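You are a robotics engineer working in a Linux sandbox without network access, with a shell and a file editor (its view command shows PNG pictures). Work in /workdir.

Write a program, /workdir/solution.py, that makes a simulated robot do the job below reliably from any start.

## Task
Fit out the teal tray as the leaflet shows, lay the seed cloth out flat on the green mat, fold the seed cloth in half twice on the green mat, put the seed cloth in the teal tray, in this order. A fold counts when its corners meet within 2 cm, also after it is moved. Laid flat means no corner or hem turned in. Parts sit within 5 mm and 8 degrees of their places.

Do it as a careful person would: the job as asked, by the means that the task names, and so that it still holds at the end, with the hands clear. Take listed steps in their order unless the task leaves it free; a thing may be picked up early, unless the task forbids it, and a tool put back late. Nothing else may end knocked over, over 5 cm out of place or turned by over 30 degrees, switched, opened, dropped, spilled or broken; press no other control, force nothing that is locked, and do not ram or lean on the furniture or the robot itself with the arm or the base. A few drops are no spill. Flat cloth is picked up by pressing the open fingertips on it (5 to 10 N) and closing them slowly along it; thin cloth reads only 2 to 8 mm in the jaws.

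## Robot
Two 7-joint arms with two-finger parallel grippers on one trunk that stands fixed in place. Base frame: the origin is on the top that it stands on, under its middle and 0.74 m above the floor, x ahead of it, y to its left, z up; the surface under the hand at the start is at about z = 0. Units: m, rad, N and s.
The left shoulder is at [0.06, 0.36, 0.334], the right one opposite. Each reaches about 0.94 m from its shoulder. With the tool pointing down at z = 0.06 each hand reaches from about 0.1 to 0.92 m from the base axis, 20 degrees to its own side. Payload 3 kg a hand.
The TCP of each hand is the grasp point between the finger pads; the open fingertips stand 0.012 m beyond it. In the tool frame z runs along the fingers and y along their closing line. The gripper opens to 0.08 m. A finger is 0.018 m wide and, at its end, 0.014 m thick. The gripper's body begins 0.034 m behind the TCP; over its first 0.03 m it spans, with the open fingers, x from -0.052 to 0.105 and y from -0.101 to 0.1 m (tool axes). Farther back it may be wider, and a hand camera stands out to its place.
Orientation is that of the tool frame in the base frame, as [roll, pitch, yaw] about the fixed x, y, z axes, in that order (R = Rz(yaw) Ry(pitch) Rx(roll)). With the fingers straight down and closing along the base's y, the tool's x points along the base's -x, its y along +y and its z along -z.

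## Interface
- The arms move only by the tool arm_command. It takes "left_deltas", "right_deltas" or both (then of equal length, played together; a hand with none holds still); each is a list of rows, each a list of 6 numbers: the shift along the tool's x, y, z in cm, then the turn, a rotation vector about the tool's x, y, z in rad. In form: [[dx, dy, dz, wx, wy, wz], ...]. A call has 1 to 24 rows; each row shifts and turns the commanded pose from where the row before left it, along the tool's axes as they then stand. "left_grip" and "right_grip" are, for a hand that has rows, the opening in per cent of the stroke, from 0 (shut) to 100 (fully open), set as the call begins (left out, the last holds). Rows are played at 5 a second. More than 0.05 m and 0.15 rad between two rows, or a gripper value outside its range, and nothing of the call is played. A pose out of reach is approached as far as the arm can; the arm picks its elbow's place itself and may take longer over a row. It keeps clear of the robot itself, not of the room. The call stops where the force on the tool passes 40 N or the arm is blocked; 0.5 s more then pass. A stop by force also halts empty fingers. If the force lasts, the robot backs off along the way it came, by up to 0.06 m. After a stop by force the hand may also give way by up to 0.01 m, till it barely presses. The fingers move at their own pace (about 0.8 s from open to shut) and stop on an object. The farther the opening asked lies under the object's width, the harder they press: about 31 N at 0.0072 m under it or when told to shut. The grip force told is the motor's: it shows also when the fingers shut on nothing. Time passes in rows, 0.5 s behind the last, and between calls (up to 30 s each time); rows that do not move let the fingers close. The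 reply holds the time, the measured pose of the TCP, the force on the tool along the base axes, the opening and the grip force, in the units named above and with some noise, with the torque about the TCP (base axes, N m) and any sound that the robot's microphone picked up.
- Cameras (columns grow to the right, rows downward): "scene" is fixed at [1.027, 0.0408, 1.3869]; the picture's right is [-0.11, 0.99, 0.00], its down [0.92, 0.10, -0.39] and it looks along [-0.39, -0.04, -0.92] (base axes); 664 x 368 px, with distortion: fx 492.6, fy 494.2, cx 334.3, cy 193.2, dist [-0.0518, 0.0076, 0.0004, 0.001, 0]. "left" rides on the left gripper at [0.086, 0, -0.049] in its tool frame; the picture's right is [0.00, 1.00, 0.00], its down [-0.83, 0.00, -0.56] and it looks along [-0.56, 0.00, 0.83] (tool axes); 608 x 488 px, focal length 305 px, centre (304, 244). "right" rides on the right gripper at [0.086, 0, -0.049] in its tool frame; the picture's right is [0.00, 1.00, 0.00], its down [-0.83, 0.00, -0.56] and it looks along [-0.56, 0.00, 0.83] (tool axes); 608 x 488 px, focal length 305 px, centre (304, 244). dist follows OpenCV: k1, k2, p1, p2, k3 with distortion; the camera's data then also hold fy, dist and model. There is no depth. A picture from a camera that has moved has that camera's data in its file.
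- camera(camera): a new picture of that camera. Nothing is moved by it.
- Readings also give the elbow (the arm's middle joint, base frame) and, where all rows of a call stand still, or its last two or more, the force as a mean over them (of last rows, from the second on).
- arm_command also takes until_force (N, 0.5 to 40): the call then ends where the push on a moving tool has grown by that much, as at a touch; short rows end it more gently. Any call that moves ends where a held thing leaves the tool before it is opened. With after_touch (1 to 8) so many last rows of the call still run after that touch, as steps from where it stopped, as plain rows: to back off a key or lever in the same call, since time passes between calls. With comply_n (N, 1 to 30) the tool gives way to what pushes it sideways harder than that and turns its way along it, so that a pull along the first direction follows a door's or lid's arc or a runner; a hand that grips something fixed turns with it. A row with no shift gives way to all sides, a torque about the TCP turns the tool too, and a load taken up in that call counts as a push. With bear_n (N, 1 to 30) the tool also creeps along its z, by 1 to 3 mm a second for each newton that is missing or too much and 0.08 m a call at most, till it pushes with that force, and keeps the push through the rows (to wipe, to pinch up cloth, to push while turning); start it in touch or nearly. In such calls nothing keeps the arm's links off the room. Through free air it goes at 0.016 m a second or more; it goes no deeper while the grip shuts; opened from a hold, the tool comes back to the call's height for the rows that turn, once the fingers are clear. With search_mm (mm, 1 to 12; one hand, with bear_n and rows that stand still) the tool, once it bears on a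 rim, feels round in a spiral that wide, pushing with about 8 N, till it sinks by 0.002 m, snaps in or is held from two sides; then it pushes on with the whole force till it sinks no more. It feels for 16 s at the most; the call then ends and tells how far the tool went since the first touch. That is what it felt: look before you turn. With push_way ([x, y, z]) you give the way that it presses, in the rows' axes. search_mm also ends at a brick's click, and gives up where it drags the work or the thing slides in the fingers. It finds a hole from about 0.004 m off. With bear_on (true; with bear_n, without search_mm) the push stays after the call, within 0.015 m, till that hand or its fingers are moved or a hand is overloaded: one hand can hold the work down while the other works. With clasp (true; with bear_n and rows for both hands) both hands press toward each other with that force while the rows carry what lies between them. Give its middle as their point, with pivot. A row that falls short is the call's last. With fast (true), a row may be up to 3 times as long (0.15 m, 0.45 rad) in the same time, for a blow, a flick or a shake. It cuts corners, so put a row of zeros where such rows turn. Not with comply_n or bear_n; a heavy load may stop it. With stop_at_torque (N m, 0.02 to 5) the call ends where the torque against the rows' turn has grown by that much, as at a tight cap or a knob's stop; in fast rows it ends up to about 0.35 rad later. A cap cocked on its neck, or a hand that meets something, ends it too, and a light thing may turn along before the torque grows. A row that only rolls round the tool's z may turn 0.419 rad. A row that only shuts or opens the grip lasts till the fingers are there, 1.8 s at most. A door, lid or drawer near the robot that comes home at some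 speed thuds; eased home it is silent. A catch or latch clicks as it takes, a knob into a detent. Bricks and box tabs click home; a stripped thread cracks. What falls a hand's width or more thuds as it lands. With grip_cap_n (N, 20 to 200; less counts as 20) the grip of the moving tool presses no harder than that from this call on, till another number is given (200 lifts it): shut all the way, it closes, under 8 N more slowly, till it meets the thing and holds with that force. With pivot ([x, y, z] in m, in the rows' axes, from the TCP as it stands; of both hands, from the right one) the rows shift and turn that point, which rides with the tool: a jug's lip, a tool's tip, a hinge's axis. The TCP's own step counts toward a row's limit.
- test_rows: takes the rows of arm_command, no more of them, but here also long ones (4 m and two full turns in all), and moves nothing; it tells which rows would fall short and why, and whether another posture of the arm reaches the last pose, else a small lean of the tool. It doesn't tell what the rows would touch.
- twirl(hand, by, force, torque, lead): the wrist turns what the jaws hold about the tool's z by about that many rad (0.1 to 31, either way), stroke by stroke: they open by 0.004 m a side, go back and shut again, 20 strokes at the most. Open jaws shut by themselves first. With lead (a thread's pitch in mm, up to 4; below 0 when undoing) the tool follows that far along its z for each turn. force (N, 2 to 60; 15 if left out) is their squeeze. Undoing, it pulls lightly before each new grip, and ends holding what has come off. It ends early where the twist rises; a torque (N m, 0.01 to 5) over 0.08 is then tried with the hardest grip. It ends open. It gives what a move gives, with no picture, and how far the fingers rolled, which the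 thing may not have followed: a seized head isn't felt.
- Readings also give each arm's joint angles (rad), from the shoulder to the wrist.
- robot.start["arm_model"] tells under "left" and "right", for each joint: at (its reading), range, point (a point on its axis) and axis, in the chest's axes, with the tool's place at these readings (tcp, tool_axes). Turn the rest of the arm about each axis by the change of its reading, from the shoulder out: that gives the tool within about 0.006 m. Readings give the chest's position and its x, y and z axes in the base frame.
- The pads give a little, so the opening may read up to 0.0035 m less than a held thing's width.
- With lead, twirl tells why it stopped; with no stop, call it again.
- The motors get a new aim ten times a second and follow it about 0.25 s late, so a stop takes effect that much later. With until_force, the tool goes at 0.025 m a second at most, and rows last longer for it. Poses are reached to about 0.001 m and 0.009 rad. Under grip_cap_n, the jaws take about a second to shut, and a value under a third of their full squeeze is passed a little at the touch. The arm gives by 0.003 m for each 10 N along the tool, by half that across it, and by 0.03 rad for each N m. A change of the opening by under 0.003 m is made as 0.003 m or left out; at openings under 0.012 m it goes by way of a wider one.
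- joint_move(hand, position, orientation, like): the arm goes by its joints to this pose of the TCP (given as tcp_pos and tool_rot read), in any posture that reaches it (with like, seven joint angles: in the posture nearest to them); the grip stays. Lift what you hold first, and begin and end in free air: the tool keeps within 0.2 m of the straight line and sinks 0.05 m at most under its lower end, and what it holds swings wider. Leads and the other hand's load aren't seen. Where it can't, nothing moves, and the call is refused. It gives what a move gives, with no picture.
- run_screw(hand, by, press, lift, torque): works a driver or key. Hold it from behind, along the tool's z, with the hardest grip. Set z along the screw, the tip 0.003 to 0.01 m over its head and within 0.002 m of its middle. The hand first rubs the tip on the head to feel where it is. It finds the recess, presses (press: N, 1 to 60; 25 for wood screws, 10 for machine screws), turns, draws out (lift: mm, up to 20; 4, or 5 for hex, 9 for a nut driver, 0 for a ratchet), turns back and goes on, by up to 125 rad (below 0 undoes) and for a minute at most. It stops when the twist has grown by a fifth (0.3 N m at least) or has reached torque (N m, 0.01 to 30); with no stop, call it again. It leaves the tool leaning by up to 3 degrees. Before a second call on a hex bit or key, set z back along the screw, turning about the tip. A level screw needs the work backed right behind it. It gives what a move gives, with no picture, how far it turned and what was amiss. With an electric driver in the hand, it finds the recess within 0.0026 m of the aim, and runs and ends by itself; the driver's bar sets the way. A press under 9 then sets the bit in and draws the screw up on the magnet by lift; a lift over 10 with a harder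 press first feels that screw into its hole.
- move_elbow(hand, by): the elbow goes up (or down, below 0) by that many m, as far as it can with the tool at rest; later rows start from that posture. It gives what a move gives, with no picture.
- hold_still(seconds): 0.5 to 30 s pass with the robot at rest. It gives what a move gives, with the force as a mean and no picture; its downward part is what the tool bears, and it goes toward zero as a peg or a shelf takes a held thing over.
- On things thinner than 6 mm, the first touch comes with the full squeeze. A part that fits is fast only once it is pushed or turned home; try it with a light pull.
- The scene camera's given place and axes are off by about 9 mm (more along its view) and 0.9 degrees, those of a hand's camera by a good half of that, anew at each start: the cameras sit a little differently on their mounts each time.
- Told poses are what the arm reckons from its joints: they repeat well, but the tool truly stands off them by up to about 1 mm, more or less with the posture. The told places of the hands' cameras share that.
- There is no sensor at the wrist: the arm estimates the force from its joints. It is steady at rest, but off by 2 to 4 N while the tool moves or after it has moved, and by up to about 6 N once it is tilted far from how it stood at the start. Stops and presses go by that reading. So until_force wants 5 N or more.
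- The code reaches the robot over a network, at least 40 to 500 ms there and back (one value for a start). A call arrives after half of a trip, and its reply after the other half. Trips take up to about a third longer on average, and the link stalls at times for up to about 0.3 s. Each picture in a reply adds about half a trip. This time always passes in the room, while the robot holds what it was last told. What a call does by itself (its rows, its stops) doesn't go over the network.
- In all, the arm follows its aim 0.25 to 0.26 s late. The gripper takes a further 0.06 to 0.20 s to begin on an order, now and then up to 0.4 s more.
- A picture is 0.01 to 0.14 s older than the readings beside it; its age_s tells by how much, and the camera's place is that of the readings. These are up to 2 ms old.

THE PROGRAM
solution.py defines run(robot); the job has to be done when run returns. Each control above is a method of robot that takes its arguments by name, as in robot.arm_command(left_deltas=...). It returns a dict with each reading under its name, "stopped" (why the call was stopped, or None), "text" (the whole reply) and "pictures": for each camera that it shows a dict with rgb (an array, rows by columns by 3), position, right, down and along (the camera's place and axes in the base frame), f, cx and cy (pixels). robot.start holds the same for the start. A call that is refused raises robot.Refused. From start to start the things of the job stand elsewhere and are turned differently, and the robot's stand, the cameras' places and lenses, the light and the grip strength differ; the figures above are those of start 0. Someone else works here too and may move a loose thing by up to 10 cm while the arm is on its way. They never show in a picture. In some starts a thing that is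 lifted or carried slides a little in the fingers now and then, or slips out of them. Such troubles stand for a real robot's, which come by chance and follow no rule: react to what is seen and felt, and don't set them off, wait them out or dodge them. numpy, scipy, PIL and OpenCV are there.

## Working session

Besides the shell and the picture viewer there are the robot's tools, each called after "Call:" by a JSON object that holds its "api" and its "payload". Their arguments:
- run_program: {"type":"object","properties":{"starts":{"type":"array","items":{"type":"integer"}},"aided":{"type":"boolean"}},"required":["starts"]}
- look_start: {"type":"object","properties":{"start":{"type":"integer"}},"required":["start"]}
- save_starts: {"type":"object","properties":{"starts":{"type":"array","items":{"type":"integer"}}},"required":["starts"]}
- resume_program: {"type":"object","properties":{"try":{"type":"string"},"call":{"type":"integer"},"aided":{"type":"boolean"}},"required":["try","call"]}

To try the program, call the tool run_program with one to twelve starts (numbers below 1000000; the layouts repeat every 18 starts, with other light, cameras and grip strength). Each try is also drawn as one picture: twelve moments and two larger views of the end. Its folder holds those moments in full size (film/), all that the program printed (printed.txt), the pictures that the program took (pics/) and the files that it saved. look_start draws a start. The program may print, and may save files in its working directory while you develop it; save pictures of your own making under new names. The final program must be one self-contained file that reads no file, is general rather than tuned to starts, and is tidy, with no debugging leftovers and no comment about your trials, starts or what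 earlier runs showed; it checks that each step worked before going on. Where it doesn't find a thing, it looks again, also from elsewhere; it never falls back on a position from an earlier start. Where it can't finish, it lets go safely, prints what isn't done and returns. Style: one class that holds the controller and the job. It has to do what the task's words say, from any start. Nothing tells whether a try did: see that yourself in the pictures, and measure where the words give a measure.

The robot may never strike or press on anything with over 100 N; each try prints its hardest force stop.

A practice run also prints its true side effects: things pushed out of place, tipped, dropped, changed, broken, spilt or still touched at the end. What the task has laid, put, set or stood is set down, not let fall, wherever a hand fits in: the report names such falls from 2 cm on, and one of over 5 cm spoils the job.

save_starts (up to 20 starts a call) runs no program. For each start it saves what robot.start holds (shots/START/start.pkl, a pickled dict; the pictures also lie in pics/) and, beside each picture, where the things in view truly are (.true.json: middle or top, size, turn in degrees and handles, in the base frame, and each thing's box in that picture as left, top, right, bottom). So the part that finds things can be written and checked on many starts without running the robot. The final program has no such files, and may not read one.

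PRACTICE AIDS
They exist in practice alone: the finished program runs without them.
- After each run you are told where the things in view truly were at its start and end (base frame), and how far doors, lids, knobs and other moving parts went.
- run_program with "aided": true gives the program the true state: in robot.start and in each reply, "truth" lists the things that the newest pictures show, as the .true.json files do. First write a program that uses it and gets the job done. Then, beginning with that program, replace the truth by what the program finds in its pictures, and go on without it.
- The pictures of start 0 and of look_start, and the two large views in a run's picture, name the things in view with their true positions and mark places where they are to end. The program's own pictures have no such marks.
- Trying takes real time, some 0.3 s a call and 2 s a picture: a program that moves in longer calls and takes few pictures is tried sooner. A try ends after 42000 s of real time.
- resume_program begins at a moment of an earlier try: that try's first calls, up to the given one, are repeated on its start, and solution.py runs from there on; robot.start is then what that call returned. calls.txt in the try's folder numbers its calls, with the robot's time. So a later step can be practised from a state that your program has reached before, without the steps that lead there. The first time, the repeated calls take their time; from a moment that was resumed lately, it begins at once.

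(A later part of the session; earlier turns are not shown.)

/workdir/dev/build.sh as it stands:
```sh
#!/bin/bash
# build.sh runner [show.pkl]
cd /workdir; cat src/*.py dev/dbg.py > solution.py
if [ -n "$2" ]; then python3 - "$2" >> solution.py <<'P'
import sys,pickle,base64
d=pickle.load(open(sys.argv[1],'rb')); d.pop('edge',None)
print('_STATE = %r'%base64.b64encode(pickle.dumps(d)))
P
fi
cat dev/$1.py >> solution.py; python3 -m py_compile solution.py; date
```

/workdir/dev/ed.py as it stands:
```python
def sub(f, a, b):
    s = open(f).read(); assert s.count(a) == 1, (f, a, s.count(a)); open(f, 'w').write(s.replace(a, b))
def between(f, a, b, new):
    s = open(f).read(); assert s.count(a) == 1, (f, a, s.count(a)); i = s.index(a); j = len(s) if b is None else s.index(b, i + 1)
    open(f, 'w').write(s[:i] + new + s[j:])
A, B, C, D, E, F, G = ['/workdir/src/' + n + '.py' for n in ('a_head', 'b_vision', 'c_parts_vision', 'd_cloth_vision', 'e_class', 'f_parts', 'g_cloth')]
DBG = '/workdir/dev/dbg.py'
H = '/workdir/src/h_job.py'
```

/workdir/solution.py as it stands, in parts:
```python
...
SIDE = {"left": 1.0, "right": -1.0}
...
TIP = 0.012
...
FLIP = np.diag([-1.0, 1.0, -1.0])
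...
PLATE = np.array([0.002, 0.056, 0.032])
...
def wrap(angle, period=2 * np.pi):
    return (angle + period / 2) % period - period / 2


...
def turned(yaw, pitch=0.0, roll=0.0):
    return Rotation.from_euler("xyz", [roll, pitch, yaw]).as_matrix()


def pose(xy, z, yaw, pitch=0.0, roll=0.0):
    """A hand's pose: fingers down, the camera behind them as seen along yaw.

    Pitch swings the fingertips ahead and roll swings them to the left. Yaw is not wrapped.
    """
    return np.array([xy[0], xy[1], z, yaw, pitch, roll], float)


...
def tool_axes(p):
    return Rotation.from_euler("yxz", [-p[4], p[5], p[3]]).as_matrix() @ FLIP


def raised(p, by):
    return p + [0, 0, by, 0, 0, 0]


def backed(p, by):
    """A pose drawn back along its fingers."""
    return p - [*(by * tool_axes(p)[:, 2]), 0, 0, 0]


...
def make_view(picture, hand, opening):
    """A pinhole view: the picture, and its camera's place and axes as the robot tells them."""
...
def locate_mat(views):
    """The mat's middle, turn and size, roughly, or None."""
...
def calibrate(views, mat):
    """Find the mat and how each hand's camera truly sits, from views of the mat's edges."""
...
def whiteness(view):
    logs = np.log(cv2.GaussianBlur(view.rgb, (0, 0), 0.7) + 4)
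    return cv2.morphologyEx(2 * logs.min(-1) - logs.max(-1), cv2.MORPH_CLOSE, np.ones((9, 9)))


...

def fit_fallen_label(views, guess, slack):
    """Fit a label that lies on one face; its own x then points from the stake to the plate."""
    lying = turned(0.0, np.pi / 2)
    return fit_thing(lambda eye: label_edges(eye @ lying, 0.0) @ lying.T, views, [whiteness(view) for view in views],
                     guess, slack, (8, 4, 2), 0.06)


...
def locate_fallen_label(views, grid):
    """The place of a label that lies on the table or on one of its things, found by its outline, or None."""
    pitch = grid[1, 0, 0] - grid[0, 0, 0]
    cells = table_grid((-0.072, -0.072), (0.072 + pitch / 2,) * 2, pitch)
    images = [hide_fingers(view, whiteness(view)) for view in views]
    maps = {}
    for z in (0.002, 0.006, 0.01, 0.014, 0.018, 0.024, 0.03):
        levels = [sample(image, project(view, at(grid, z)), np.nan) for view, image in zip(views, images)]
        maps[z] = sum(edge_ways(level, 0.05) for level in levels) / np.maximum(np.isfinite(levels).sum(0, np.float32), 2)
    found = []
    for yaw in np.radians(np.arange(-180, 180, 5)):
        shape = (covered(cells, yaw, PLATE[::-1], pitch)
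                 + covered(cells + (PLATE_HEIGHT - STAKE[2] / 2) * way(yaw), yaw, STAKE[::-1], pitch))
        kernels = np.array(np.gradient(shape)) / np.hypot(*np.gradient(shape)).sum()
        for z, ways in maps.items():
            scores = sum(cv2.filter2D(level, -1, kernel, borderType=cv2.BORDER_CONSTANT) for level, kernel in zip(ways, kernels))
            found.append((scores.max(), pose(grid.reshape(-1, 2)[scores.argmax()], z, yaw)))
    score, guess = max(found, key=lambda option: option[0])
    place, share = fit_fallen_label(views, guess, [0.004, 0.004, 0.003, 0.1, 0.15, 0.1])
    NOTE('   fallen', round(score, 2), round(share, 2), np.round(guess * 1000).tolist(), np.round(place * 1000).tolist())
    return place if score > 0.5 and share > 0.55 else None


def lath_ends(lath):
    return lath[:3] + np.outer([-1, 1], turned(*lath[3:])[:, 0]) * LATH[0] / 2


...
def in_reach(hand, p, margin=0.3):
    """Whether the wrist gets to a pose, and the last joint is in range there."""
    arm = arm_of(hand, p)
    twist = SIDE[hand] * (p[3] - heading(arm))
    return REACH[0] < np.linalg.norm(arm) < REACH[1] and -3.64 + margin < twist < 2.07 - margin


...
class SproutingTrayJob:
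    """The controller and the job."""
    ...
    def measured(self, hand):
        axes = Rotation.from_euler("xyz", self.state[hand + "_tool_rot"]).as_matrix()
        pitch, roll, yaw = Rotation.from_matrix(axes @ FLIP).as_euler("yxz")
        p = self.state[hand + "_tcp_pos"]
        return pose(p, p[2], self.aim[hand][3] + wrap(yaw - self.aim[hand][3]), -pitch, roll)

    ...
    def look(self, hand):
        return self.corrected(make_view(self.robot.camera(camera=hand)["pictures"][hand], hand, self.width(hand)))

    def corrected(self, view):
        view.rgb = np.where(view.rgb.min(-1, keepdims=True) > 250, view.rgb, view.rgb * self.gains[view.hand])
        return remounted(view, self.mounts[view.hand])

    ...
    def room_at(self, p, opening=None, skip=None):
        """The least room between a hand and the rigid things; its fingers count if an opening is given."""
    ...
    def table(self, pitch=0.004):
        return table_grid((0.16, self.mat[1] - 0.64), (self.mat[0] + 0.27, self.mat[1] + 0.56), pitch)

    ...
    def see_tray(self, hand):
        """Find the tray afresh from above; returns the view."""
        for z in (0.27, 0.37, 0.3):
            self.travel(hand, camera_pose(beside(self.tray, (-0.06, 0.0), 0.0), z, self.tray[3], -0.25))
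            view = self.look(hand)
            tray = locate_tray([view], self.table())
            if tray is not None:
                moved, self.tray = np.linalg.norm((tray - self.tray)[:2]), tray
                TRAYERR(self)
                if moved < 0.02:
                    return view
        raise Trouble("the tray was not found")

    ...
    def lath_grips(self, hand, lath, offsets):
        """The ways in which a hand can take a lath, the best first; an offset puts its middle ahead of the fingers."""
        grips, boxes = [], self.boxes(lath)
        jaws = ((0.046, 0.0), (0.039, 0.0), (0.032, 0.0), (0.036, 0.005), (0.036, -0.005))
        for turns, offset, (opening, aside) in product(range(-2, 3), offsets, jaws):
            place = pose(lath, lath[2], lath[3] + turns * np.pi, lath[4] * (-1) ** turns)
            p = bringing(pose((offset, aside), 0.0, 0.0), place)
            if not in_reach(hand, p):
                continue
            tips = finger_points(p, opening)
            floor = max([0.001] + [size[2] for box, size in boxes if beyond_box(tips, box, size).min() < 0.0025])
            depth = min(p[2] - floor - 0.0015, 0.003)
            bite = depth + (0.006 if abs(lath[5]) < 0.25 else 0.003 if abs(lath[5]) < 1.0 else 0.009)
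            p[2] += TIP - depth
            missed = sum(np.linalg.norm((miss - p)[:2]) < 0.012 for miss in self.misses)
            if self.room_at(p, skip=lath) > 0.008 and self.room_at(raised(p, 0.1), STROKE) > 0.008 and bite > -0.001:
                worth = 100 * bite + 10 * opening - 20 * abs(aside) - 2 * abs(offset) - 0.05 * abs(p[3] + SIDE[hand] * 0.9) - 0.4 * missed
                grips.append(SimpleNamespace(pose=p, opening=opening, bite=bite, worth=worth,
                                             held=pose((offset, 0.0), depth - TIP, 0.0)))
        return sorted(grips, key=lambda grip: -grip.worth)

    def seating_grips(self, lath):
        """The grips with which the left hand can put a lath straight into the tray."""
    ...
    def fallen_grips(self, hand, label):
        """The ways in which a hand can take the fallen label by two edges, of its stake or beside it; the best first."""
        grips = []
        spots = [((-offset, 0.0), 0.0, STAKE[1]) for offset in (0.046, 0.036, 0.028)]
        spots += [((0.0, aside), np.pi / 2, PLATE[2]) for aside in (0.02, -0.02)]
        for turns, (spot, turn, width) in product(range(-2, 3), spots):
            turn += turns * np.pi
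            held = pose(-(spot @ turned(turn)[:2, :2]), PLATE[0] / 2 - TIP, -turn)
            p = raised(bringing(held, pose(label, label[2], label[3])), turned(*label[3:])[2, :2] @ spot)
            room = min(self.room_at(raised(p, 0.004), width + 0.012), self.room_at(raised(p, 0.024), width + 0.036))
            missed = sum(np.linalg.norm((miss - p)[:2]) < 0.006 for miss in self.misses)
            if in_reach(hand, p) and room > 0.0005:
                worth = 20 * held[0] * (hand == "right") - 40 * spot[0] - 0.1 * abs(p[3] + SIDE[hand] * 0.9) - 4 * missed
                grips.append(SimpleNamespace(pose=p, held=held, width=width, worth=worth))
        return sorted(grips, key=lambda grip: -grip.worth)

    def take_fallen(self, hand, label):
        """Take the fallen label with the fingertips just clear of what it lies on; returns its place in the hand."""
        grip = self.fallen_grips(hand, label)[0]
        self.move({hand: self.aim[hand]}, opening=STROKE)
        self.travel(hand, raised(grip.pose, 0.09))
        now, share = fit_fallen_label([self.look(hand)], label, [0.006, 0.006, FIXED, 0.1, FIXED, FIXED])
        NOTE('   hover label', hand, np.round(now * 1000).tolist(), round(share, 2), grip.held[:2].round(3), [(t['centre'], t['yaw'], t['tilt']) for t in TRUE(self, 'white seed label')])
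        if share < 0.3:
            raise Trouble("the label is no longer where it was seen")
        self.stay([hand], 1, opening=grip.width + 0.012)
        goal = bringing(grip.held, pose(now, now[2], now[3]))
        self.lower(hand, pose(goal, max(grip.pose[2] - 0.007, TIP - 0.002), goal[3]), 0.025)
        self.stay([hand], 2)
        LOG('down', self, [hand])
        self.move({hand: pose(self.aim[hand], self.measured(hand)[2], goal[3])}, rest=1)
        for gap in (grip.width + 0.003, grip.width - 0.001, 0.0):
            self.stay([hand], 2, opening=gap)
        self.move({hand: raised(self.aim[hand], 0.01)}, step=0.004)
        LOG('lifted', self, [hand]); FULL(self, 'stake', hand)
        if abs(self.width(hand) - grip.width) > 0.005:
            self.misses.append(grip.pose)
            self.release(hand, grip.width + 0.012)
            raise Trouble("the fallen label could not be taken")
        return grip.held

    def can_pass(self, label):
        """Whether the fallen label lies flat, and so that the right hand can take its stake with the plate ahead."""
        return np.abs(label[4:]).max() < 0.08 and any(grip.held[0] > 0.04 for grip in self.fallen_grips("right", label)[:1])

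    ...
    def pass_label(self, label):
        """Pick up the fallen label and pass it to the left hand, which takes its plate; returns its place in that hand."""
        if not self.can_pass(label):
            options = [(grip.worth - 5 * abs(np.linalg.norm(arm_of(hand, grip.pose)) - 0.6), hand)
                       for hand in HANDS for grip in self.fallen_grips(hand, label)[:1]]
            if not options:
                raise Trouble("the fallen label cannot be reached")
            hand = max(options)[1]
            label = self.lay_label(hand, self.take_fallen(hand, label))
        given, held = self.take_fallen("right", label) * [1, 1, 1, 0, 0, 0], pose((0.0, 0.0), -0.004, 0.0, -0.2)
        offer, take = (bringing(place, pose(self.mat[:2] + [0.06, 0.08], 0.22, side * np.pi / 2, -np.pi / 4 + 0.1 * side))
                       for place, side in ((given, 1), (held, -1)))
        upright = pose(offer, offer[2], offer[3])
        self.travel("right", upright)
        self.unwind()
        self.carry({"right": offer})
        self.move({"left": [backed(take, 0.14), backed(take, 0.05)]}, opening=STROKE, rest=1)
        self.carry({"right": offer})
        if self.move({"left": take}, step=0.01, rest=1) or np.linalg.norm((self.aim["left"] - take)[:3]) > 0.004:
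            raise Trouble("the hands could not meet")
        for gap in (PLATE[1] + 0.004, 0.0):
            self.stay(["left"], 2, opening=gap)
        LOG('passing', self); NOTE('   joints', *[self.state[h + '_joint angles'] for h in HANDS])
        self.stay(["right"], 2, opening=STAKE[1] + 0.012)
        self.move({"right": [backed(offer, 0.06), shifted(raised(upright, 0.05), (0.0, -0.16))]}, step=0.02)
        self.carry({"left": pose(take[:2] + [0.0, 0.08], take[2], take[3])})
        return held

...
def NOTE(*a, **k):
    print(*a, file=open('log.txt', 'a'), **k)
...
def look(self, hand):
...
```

Call:
{"api": "run_program", "payload": {"starts": [36,37,41,43,48], "aided": true}}

```text
start 36: the program ran to its end; ended at 295 s after 159 calls; force stops 0; side effects: none; picture: runs/111_start36/film.png
truly, at the start (base frame, m): teal tray middle [0.513, 0.325, 0.016], turned 94.0 degrees; bamboo lath middle [0.463, -0.451, 0.012], turned 130.0 degrees; bamboo lath middle [0.539, -0.345, 0.022], turned 89.0 degrees; bamboo lath middle [0.54, -0.291, 0.022], turned 89.0 degrees; bamboo lath middle [0.484, -0.207, 0.01], turned -92.0 degrees; white seed label middle [0.371, -0.285, 0.049], turned 89.0 degrees; seed cloth middle [0.461, -0.041, 0.025], its own corners [[0.562, -0.03, 0.008], [0.491, -0.025, 0.001], [0.372, -0.034, 0.001], [0.482, -0.079, 0.03]], 14% lying open; green mat top [0.51, 0.005, 0.0], turned 90.0 degrees; teal tray top [0.519, 0.325, 0.016], turned 94.0 degrees; parts board middle [0.51, -0.318, 0.014], turned 89.0 degrees
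truly, at the end (base frame, m): teal tray middle [0.513, 0.325, 0.016], turned 94.0 degrees; bamboo lath middle [0.463, -0.451, 0.012], turned 130.0 degrees; bamboo lath middle [0.539, -0.345, 0.022], turned 89.0 degrees; bamboo lath middle [0.54, -0.291, 0.022], turned 89.0 degrees; bamboo lath middle [0.484, -0.207, 0.01], turned -92.0 degrees; white seed label middle [0.398, 0.315, 0.053], turned 94.0 degrees; seed cloth middle [0.461, -0.041, 0.025], its own corners [[0.562, -0.03, 0.008], [0.491, -0.025, 0.001], [0.372, -0.034, 0.001], [0.482, -0.079, 0.03]], 14% lying open; green mat top [0.51, 0.005, 0.0], turned 90.0 degrees; teal tray top [0.519, 0.325, 0.016], turned 94.0 degrees; leaflet middle [0.202, 0.034, 0.133], turned 77.0 degrees; parts board middle [0.51, -0.318, 0.014], turned 89.0 degrees

start 37: the program ran to its end; ended at 379 s after 167 calls; force stops 0; side effects: none; picture: runs/111_start37/film.png
truly, at the start (base frame, m): teal tray middle [0.537, 0.33, 0.016], turned 84.0 degrees; bamboo lath middle [0.475, -0.436, 0.006], turned -90.0 degrees; bamboo lath middle [0.56, -0.337, 0.022], turned 90.0 degrees; bamboo lath middle [0.56, -0.283, 0.022], turned 90.0 degrees; bamboo lath middle [0.457, -0.2, 0.01], turned 90.0 degrees; white seed label middle [0.391, -0.28, 0.049], turned 90.0 degrees; seed cloth middle [0.449, -0.056, 0.022], its own corners [[0.538, -0.081, 0.011], [0.474, -0.035, 0.001], [0.375, -0.03, 0.001], [0.477, -0.103, 0.001]], 15% lying open; green mat top [0.51, 0.005, 0.0], turned 90.0 degrees; teal tray top [0.544, 0.33, 0.016], turned 84.0 degrees; parts board middle [0.53, -0.31, 0.014], turned 90.0 degrees
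truly, at the end (base frame, m): teal tray middle [0.537, 0.33, 0.016], turned 84.0 degrees; bamboo lath middle [0.475, -0.436, 0.006], turned -90.0 degrees; bamboo lath middle [0.56, -0.337, 0.022], turned 90.0 degrees; bamboo lath middle [0.56, -0.283, 0.022], turned 90.0 degrees; bamboo lath middle [0.457, -0.2, 0.01], turned 90.0 degrees; white seed label middle [0.361, -0.275, 0.018], turned 88.0 degrees; seed cloth middle [0.449, -0.056, 0.022], its own corners [[0.538, -0.081, 0.011], [0.474, -0.035, 0.001], [0.375, -0.03, 0.001], [0.477, -0.103, 0.001]], 15% lying open; green mat top [0.51, 0.005, 0.0], turned 90.0 degrees; teal tray top [0.544, 0.33, 0.016], turned 84.0 degrees; parts board middle [0.53, -0.31, 0.014], turned 90.0 degrees
the label is not in the tray's pocket

start 41: the program ran to its end; ended at 388 s after 172 calls; force stops 0; side effects: none; picture: runs/111_start41/film.png
truly, at the start (base frame, m): teal tray middle [0.509, 0.225, 0.016], turned 83.0 degrees; bamboo lath middle [0.424, -0.535, 0.011], turned 61.0 degrees; bamboo lath middle [0.519, -0.441, 0.022], turned 84.0 degrees; bamboo lath middle [0.525, -0.387, 0.022], turned 84.0 degrees; bamboo lath middle [0.422, -0.312, 0.019], turned -98.0 degrees; white seed label middle [0.357, -0.366, 0.049], turned 84.0 degrees; seed cloth middle [0.474, -0.092, 0.021], its own corners [[0.575, -0.084, 0.012], [0.502, -0.07, 0.001], [0.387, -0.08, 0.001], [0.489, -0.13, 0.001]], 17% lying open; green mat top [0.51, -0.095, 0.0], turned 90.0 degrees; teal tray top [0.515, 0.224, 0.016], turned 83.0 degrees; parts board middle [0.492, -0.411, 0.014], turned 84.0 degrees; leaflet middle [0.183, -0.076, 0.133], turned 94.0 degrees
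truly, at the end (base frame, m): teal tray middle [0.509, 0.225, 0.016], turned 83.0 degrees; bamboo lath middle [0.424, -0.535, 0.011], turned 61.0 degrees; bamboo lath middle [0.519, -0.441, 0.022], turned 84.0 degrees; bamboo lath middle [0.525, -0.387, 0.022], turned 84.0 degrees; bamboo lath middle [0.422, -0.312, 0.019], turned -98.0 degrees; white seed label middle [0.314, -0.365, 0.016], turned 85.0 degrees; seed cloth middle [0.474, -0.092, 0.021], its own corners [[0.575, -0.084, 0.012], [0.502, -0.07, 0.001], [0.387, -0.08, 0.001], [0.489, -0.13, 0.001]], 17% lying open; green mat top [0.51, -0.095, 0.0], turned 90.0 degrees; teal tray top [0.515, 0.224, 0.016], turned 83.0 degrees; parts board middle [0.492, -0.411, 0.014], turned 84.0 degrees
the label is not in the tray's pocket

start 43: the program ran to its end; ended at 191 s after 101 calls; force stops 0; side effects: none; picture: runs/111_start43/film.png
truly, at the start (base frame, m): teal tray middle [0.508, 0.233, 0.016], turned 88.0 degrees; bamboo lath middle [0.456, -0.515, 0.018], turned 108.0 degrees; bamboo lath middle [0.548, -0.435, 0.022], turned 89.0 degrees; bamboo lath middle [0.549, -0.381, 0.022], turned 89.0 degrees; bamboo lath middle [0.512, -0.314, 0.022], turned 94.0 degrees; white seed label middle [0.381, -0.374, 0.049], turned 89.0 degrees; seed cloth middle [0.515, -0.073, 0.024], its own corners [[0.618, -0.055, 0.026], [0.548, -0.05, 0.001], [0.447, -0.044, 0.001], [0.551, -0.106, 0.001]], 15% lying open; teal tray top [0.515, 0.232, 0.016], turned 88.0 degrees; parts board middle [0.519, -0.408, 0.014], turned 89.0 degrees
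truly, at the end (base frame, m): teal tray middle [0.509, 0.232, 0.016], turned 88.0 degrees; bamboo lath middle [0.456, -0.515, 0.018], turned 108.0 degrees; bamboo lath middle [0.548, -0.435, 0.022], turned 89.0 degrees; bamboo lath middle [0.549, -0.381, 0.022], turned 89.0 degrees; bamboo lath middle [0.512, -0.314, 0.022], turned 94.0 degrees; white seed label middle [0.393, 0.236, 0.053], turned 88.0 degrees; seed cloth middle [0.515, -0.073, 0.024], its own corners [[0.618, -0.055, 0.026], [0.548, -0.05, 0.001], [0.447, -0.044, 0.001], [0.551, -0.106, 0.001]], 15% lying open; teal tray top [0.515, 0.232, 0.016], turned 88.0 degrees; leaflet middle [0.195, -0.077, 0.133], turned 90.0 degrees

start 48: the program ran to its end; ended at 232 s after 103 calls; force stops 0; side effects: none; picture: runs/111_start48/film.png
truly, at the start (base frame, m): teal tray middle [0.536, 0.227, 0.016], turned 79.0 degrees; bamboo lath middle [0.569, -0.535, 0.015], turned 63.0 degrees; bamboo lath middle [0.556, -0.444, 0.022], turned 91.0 degrees; bamboo lath middle [0.555, -0.39, 0.022], turned 91.0 degrees; bamboo lath middle [0.612, -0.336, 0.022], turned 86.0 degrees; white seed label middle [0.386, -0.39, 0.049], turned 91.0 degrees; seed cloth middle [0.513, -0.054, 0.021], its own corners [[0.611, -0.07, 0.013], [0.545, -0.035, 0.001], [0.427, -0.02, 0.001], [0.536, -0.104, 0.001]], 15% lying open; green mat top [0.51, -0.095, 0.0], turned 90.0 degrees; teal tray top [0.542, 0.225, 0.016], turned 79.0 degrees; parts board middle [0.526, -0.417, 0.014], turned 91.0 degrees; leaflet middle [0.208, -0.085, 0.133], turned 83.0 degrees
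truly, at the end (base frame, m): teal tray middle [0.536, 0.227, 0.016], turned 79.0 degrees; bamboo lath middle [0.569, -0.535, 0.015], turned 63.0 degrees; bamboo lath middle [0.556, -0.444, 0.022], turned 91.0 degrees; bamboo lath middle [0.555, -0.39, 0.022], turned 91.0 degrees; bamboo lath middle [0.612, -0.336, 0.022], turned 86.0 degrees; white seed label middle [0.338, -0.394, 0.005], turned 90.0 degrees; seed cloth middle [0.513, -0.054, 0.021], its own corners [[0.611, -0.07, 0.013], [0.545, -0.035, 0.001], [0.427, -0.02, 0.001], [0.536, -0.104, 0.001]], 15% lying open; green mat top [0.51, -0.095, 0.0], turned 90.0 degrees; teal tray top [0.542, 0.225, 0.016], turned 79.0 degrees; parts board middle [0.526, -0.417, 0.014], turned 91.0 degrees
the label is not in the tray's pocket
```

```bash
cd /workdir && for d in runs/111_*; do echo == $d; grep -E "hover|TROUBLE [^t]|TROUBLE th|SHORT|FORCE|ELBOW|short|LABEL" $d/log.txt | sed -E 's/\.0([],])/\1/g' | cut -c1-110 | head -9; done
```

```text
== runs/111_start36
   hover label left [281, -295, 2, -3062, 14, -44] 0.74 [-0.046 -0.   ] [([0.305, -0.293, 0.001], 94, 90)]
TROUBLE the fallen label could not be taken
   hover label left [265, -375, 1, -3041, 19, -29] 1.0 [-0.046 -0.   ] [([0.289, -0.372, 0.001], 96, 90)]
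 162.1 SHORT left [0.677 0.125 0.112 0.    0.    0.   ] off 618 [ 1.3   0.92 -0.09  1.1   0.08  1.13  1.3 ] [0
TROUBLE what was held slipped from the fingers
   hover label left [273, -375, 2, -3086, 17, -21] 0.91 [-0.046 -0.   ] [([0.297, -0.373, 0.001], 93, 90)]
   hover label right [630, -16, 1, -3148, 0, 0] 0.92 [0.046 0.   ] [([0.655, -0.015, 0.001], 90, 90)]
   short 0.0
LABEL OK
== runs/111_start37
TROUBLE the label was not found
TROUBLE the label was not found
TROUBLE the label was not found
TROUBLE the label was not found
TROUBLE the label was not found
TROUBLE the label was not found
== runs/111_start41
TROUBLE the label was not found
TROUBLE the label was not found
TROUBLE the label was not found
TROUBLE the label was not found
TROUBLE the label was not found
TROUBLE the label was not found
== runs/111_start43
   hover label left [307, -368, 3, 3076, 132, -16] 0.88 [ 0.046 -0.   ] [([0.333, -0.37, 0.005], 86, 96)]
 107.0 SHORT left [ 0.615 -0.195  0.038 -3.142  0.     0.   ] off 1 [ 0.65  1.23  0.26  0.89 -0.28  1.05 -2.26
   hover label right [573, -194, 1, -3140, 0, 0] 1.0 [0.046 0.   ] [([0.599, -0.193, 0.001], 90, 90)]
   short -0.2
LABEL OK
== runs/111_start48
TROUBLE the fallen label cannot be reached
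TROUBLE the fallen label cannot be reached
TROUBLE the fallen label cannot be reached
TROUBLE the fallen label cannot be reached
TROUBLE the fallen label cannot be reached
TROUBLE the fallen label cannot be reached
```

```bash
cd /workdir && python - <<'E'
import sys; sys.path.insert(0,'dev')
from ed import *
between(C,'''    score, guess = max(found, key=lambda option: option[0])
    place, share = fit_fallen_label''','def lath_ends','''    guesses = []
    for _, guess in sorted(found, key=lambda option: -option[0]):
        if all(np.linalg.norm((guess - other)[:2]) > 0.02 or abs(wrap(guess[3] - other[3])) > 0.5 for other in guesses):
            guesses.append(guess)
    fits = [fit_fallen_label(views, images, [*guess[:4], *tilts], [0.005, 0.005, 0.005, 0.1, 0.15, 0.1])
            for guess in guesses[:5] for tilts in ((0.0, 0.0), (0.4, 0.0), (-0.4, 0.0), (0.0, 0.4), (0.0, -0.4))]
    place, share = max(fits, key=lambda fit: fit[1] - 0.1 * np.abs(fit[0][4:]).sum())
    NOTE('   fallen', np.round(np.reshape([f[1] for f in fits], (-1, 5)).max(1), 2), np.round(place * 1000).tolist())
    return place if share > 0.55 else None


''')
sub(C,'def fit_fallen_label(views, guess, slack):','def fit_fallen_label(views, images, guess, slack):')
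sub(C,'''@ lying.T, views, [whiteness(view) for view in views],
                     guess, slack, (8, 4, 2), 0.06)''','''@ lying.T, views, images, guess, slack, (8, 4, 2), 0.06)''')
between(F,'''        for turns, (spot, turn, width) in product(range(-2, 3), spots):''','''        return sorted(grips, key=lambda grip: -grip.worth)

    def take_fallen''','''        for turns, pitch, (spot, turn, width) in product(range(-2, 3), (0.0, 0.32, -0.32), spots):
            turn += turns * np.pi
            point = label[:3] + turned(*label[3:])[:, :2] @ spot
            p = backed(pose(point, point[2] - PLATE[0] / 2 + 0.007 * abs(pitch), label[3] + turn, pitch), TIP)
            held = np.array([*(label - p)[:3] @ tool_axes(p) @ FLIP, -turn, pitch, 0.0])
            room = min(self.room_at(raised(p, 0.004), width + 0.012), self.room_at(backed(p, 0.024), width + 0.036))
            missed = sum(np.linalg.norm((miss - p)[:2]) < 0.006 for miss in self.misses)
            if in_reach(hand, p) and room > 0.0005:
                worth = (20 * held[0] * (hand == "right") - 40 * spot[0] - 0.1 * abs(p[3] + SIDE[hand] * 0.9)
                         - 10 * abs(pitch) - 4 * missed)
                grips.append(SimpleNamespace(pose=p, held=held, width=width, worth=worth))
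''')
sub(F,'''        now, share = fit_fallen_label([self.look(hand)], label,''','''        view = self.look(hand)
        now, share = fit_fallen_label([view], [whiteness(view)], label,''')
sub(F,"pose(goal, max(grip.pose[2] - 0.007, TIP - 0.002), goal[3])","raised(goal, max(-0.007, TIP - 0.002 - goal[2]))")
sub(F,"self.measured(hand)[2], goal[3])}, rest=1)","self.measured(hand)[2], *goal[3:])}, rest=1)")
sub(F,'''        return np.abs(label[4:]).max() < 0.08 and any(grip.held[0] > 0.04 for grip in self.fallen_grips("right", label)[:1])''','''        grips = self.fallen_grips("right", label)[:1]
        return np.abs(label[4:]).max() < 0.08 and any(grip.held[0] > 0.04 and not grip.held[4] for grip in grips)''')
sub(F,'''given, held = self.take_fallen("right", label) * [1, 1, 1, 0, 0, 0], pose((0.0, 0.0), -0.004, 0.0, -0.2)''','''given = pose(self.take_fallen("right", label), PLATE[0] / 2 - TIP, 0.0)
        held = pose((0.0, 0.0), -0.004, 0.0, -0.2)''')
E
dev/build.sh r_drop; cat > dev/pv.py <<'E'
import sys,glob,json,numpy as np,cv2
sys.path.insert(0,'/workdir')
import solution as S
S.NOTE=print
def load(f):
    d=json.load(open(f[:-3]+'json')); d['rgb']=cv2.imread(f)[...,::-1]
    return S.make_view(d,f.split('_')[-1][:-4],0.08)
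def pics(run): return [f for f in sorted(glob.glob('/workdir/runs/%s/pics/*.png'%run),key=lambda f:int(f.split('/')[-1].split('_')[0])) if not f.split('/')[-1].startswith('000')]
def job(run):
    vs=[load(f) for f in pics(run)[:6]]
    j=S.SproutingTrayJob.__new__(S.SproutingTrayJob)
    j.gains,j.mounts,j.mat,_=S.calibrate(vs,S.locate_mat(vs[:2])); return j
E
cat > /tmp/t.py <<'E'
import sys,time; sys.path.insert(0,'/workdir/dev')
from pv import *
for run in ('111_start37','111_start41','111_start48','110_start41','110_start43'):
    j=job(run); ps=pics(run)
    for sel in (ps[6:12],ps[14:20],ps[-6:]):
        t=time.time(); print(run,end=''); S.locate_fallen_label([j.corrected(load(f)) for f in sel],j.table(0.002))
print(time.time()-t)
E
python /tmp/t.py
```

```text
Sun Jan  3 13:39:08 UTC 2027
111_start37   fallen [0.36 0.3  0.3  0.5  0.28] [716.0, -140.0, 0.0, -3132.0, -50.0, -6.0]
111_start37   fallen [0.36 0.43 0.34 0.32 0.48] [715.0, 68.0, 1.0, -3178.0, -162.0, 110.0]
111_start37   fallen [0.38 0.43 0.34 0.31 0.35] [715.0, 202.0, 1.0, 2.0, 16.0, -4.0]
111_start41   fallen [0.3  0.36 0.23 0.21 0.28] [714.0, 102.0, 1.0, -6.0, 8.0, -16.0]
111_start41   fallen [0.32 0.37 0.26 0.84 0.38] [293.0, -363.0, 8.0, -3226.0, 373.0, 3.0]
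111_start41   fallen [0.37 0.38 0.27 0.85 0.39] [292.0, -363.0, 8.0, -3230.0, 374.0, -1.0]
111_start48   fallen [0.36 0.37 0.21 0.34 0.34] [716.0, 101.0, 2.0, -49.0, 158.0, -26.0]
111_start48   fallen [0.82 0.4  0.34 0.43 0.2 ] [314.0, -394.0, 3.0, -3132.0, 133.0, -1.0]
111_start48   fallen [0.89 0.41 0.35 0.2  0.42] [314.0, -394.0, 4.0, -3132.0, 123.0, -0.0]
110_start41   fallen [0.27 0.36 0.24 0.27 0.35] [714.0, 102.0, 2.0, -9.0, 23.0, -24.0]
110_start41   fallen [0.81 0.33 0.38 0.4  0.26] [286.0, -351.0, 3.0, 2921.0, 163.0, 3.0]
110_start41   fallen [0.87 0.34 0.37 0.25 0.26] [381.0, -346.0, 22.0, 2966.0, -163.0, 381.0]
110_start43   fallen [0.4  0.45 0.42 0.45 0.3 ] [379.0, -326.0, 45.0, 1606.0, 133.0, 49.0]
110_start43   fallen [0.93 0.37 0.38 0.34 0.35] [306.0, -370.0, 4.0, -3101.0, 110.0, -5.0]
110_start43   fallen [0.81 0.38 0.41 0.37 0.41] [265.0, -336.0, 3.0, -3120.0, 25.0, -2.0]
13.002504110336304
```

```bash
cd /workdir && wc -l src/* dev/dbg.py && cat dev/build.sh && cat src/a_head.py
```

```text
   187 src/a_head.py
   167 src/b_vision.py
   202 src/c_parts_vision.py
   220 src/d_cloth_vision.py
   241 src/e_class.py
   453 src/f_parts.py
   441 src/g_cloth.py
    47 src/h_job.py
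   143 dev/dbg.py
  2101 total
#!/bin/bash
# build.sh runner [show.pkl]
cd /workdir; cat src/*.py dev/dbg.py > solution.py
if [ -n "$2" ]; then python3 - "$2" >> solution.py <<'P'
import sys,pickle,base64
d=pickle.load(open(sys.argv[1],'rb')); d.pop('edge',None)
print('_STATE = %r'%base64.b64encode(pickle.dumps(d)))
P
fi
cat dev/$1.py >> solution.py; python3 -m py_compile solution.py; date
"""Fit out the sprouting tray, lay the seed cloth flat, fold it twice and put it in the tray."""
from contextlib import suppress
from itertools import combinations, product
from types import SimpleNamespace

import cv2
import numpy as np
from scipy.optimize import least_squares
from scipy.spatial.transform import Rotation

HANDS = ("left", "right")
SIDE = {"left": 1.0, "right": -1.0}
OTHER = {"left": "right", "right": "left"}
UP = np.array([0.0, 0.0, 1.0])
ROWS = 24

# The hand, in its tool frame (m).
TIP = 0.012
STROKE = 0.08
CAMERA_MOUNT = np.array([0.086, 0.0, -0.049])
FLIP = np.diag([-1.0, 1.0, -1.0])
HAND_BOXES = (((-0.034, -0.101, -0.12), (0.034, 0.101, -0.034)),
              ((-0.052, -0.025, -0.12), (0.105, 0.025, -0.034)))
# From the shoulder to the wrist: any nearer, and the elbow swings back to the wall.
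REACH = (0.35, 0.79)
SAFE_HEIGHT = 0.17
# Nearer to its shoulder than this, an arm is too stiff to press gently on the table.
STIFF_RANGE = 0.425

# The things of the job (m).
CLOTH = 0.313
TRAY = np.array([0.229, 0.229, 0.031])
TRAY_FLOOR = 0.004
SLOTS = (0.078, 0.026, -0.026, -0.078)
POCKET = np.array([-0.1218, 0.0])
POCKET_FLOOR = 0.012
POCKET_THROAT = 0.0295
BOARD = np.array([0.3, 0.2, 0.008])
RIBS = (-0.04, 0.1)
HOLDER = np.array([-0.1395, 0.03])
LATH = np.array([0.218, 0.024, 0.012])
PLATE = np.array([0.002, 0.056, 0.032])
STAKE = np.array([0.002, 0.014, 0.05])
PLATE_HEIGHT = STAKE[2] + PLATE[2] / 2

# A pinch across a hem: how far inside it the inner fingertip stands, and the opening (m).
HEM_DEPTH = 0.034
HEM_OPENING = 0.044
# The opening with which the folded cloth is taken, and what four layers read at least in the jaws.
WIDE_OPENING = 0.07
FOUR_LAYERS = 0.0025
# The opening that straddles the folded cloth's ridge, and how much deeper than the spine that then sits in the jaws.
RIDGE_OPENING = 0.06
RIDGE_DEPTH = 0.008
# How far inside a hem the shut fingers stand as they begin to smooth it out.
SWEEP_DEPTH = 0.085

STEPS = ("fit out the tray", "lay the cloth flat", "fold the cloth twice", "put the cloth in the tray")
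# How often a thing is tried: failures in a row, rounds of looking for laths, passes and
# sweeps in laying the cloth flat, and fresh starts with the cloth.
GIVE_UP = 4
ROUNDS = 16
PASSES = 24
SWEEPS = 6
FRESH_STARTS = 5

# The mat's colour as log(G/R), log(G/B); every picture is balanced to it.
MAT_CHROMA = np.array([0.27, 0.16])


# ---------------------------------------------------------------- geometry

def unit(v):
    v = np.asarray(v, float)
    return v / np.maximum(np.linalg.norm(v, axis=-1, keepdims=True), 1e-12)


def wrap(angle, period=2 * np.pi):
    return (angle + period / 2) % period - period / 2


def ramp(values, low, high):
    return np.clip((values - low) / (high - low), 0, 1)


def heading(v):
    return float(np.arctan2(v[1], v[0]))


def way(angle):
    return np.array([np.cos(angle), np.sin(angle)])


def cross(a, b):
    return a[..., 0] * b[..., 1] - a[..., 1] * b[..., 0]


def at(xy, z):
    xy = np.asarray(xy, float)[..., :2]
    return np.concatenate([xy, np.broadcast_to(z, xy.shape[:-1])[..., None]], -1)


def turned(yaw, pitch=0.0, roll=0.0):
    return Rotation.from_euler("xyz", [roll, pitch, yaw]).as_matrix()


def pose(xy, z, yaw, pitch=0.0, roll=0.0):
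    """A hand's pose: fingers down, the camera behind them as seen along yaw.

    Pitch swings the fingertips ahead and roll swings them to the left. Yaw is not wrapped.
    """
    return np.array([xy[0], xy[1], z, yaw, pitch, roll], float)


def leaning(xy, z, yaw, lean):
    """A pose whose fingertips are swung away from the robot, whatever its yaw."""
    return pose(xy, z, yaw, lean * np.cos(yaw), -lean * np.sin(yaw))


def tool_axes(p):
    return Rotation.from_euler("yxz", [-p[4], p[5], p[3]]).as_matrix() @ FLIP


def raised(p, by):
    return p + [0, 0, by, 0, 0, 0]


def backed(p, by):
    """A pose drawn back along its fingers."""
    return p - [*(by * tool_axes(p)[:, 2]), 0, 0, 0]


def shifted(p, by):
    return p + [by[0], by[1], 0, 0, 0, 0]


def left_of(v):
    return np.array([-v[1], v[0]])


def beside(place, offset, z):
    """The upright place at an offset in a thing's own level axes."""
    return pose(place[:2] + turned(place[3])[:2, :2] @ offset, z, place[3])


def bringing(held, goal):
    """The hand's pose that has a thing at a goal, given the thing's place in the hand's upright axes."""
    p = pose(goal, goal[2], goal[3] - held[3], held[4] - goal[4], goal[5])
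    p[:3] -= tool_axes(p) @ FLIP @ held[:3]
    return p


def camera_pose(xy, z, yaw, pitch=0.0, roll=0.0):
    """The pose that puts a hand's camera at a point."""
    p = pose(xy, z, yaw, pitch, roll)
    p[:3] -= tool_axes(p) @ CAMERA_MOUNT
    return p


def in_steps(paths, step):
    """The hands' paths, cut alike into steps that are short enough for a row."""
    lines = {hand: [path[:1]] for hand, path in paths.items()}
    for leg in range(1, len(next(iter(paths.values())))):
        spans = [path[leg] - path[leg - 1] for path in paths.values()]
        count = max(max(np.linalg.norm(span[:3]) / step, np.linalg.norm(span[3:]) / 0.125, 1) for span in spans)
        for hand, path in paths.items():
            lines[hand].append(np.linspace(path[leg - 1], path[leg], int(np.ceil(count)) + 1)[1:])
    return {hand: np.vstack(line) for hand, line in lines.items()}


def outline(corners, spacing, inset=0.0):
    """Points along a level polygon (anticlockwise), with their tangents and outward normals."""
    points, tangents = [], []
    for a, b in zip(corners, np.roll(corners, -1, 0)):
        length = np.linalg.norm(b - a)
        steps = np.linspace(inset, length - inset, spacing)[:, None]
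        points.append(a + steps * unit(b - a))
        tangents.append(np.tile(unit(b - a), (spacing, 1)))
    tangents = np.vstack(tangents)
    return np.vstack(points), tangents, np.cross(tangents, UP)


def rectangle(centre, yaw, length, width, z=0.0):
    signs = np.array([[-1, -1], [1, -1], [1, 1], [-1, 1]])
    return at(np.asarray(centre)[:2] + (signs * [length / 2, width / 2]) @ turned(yaw)[:2, :2].T, z)
```

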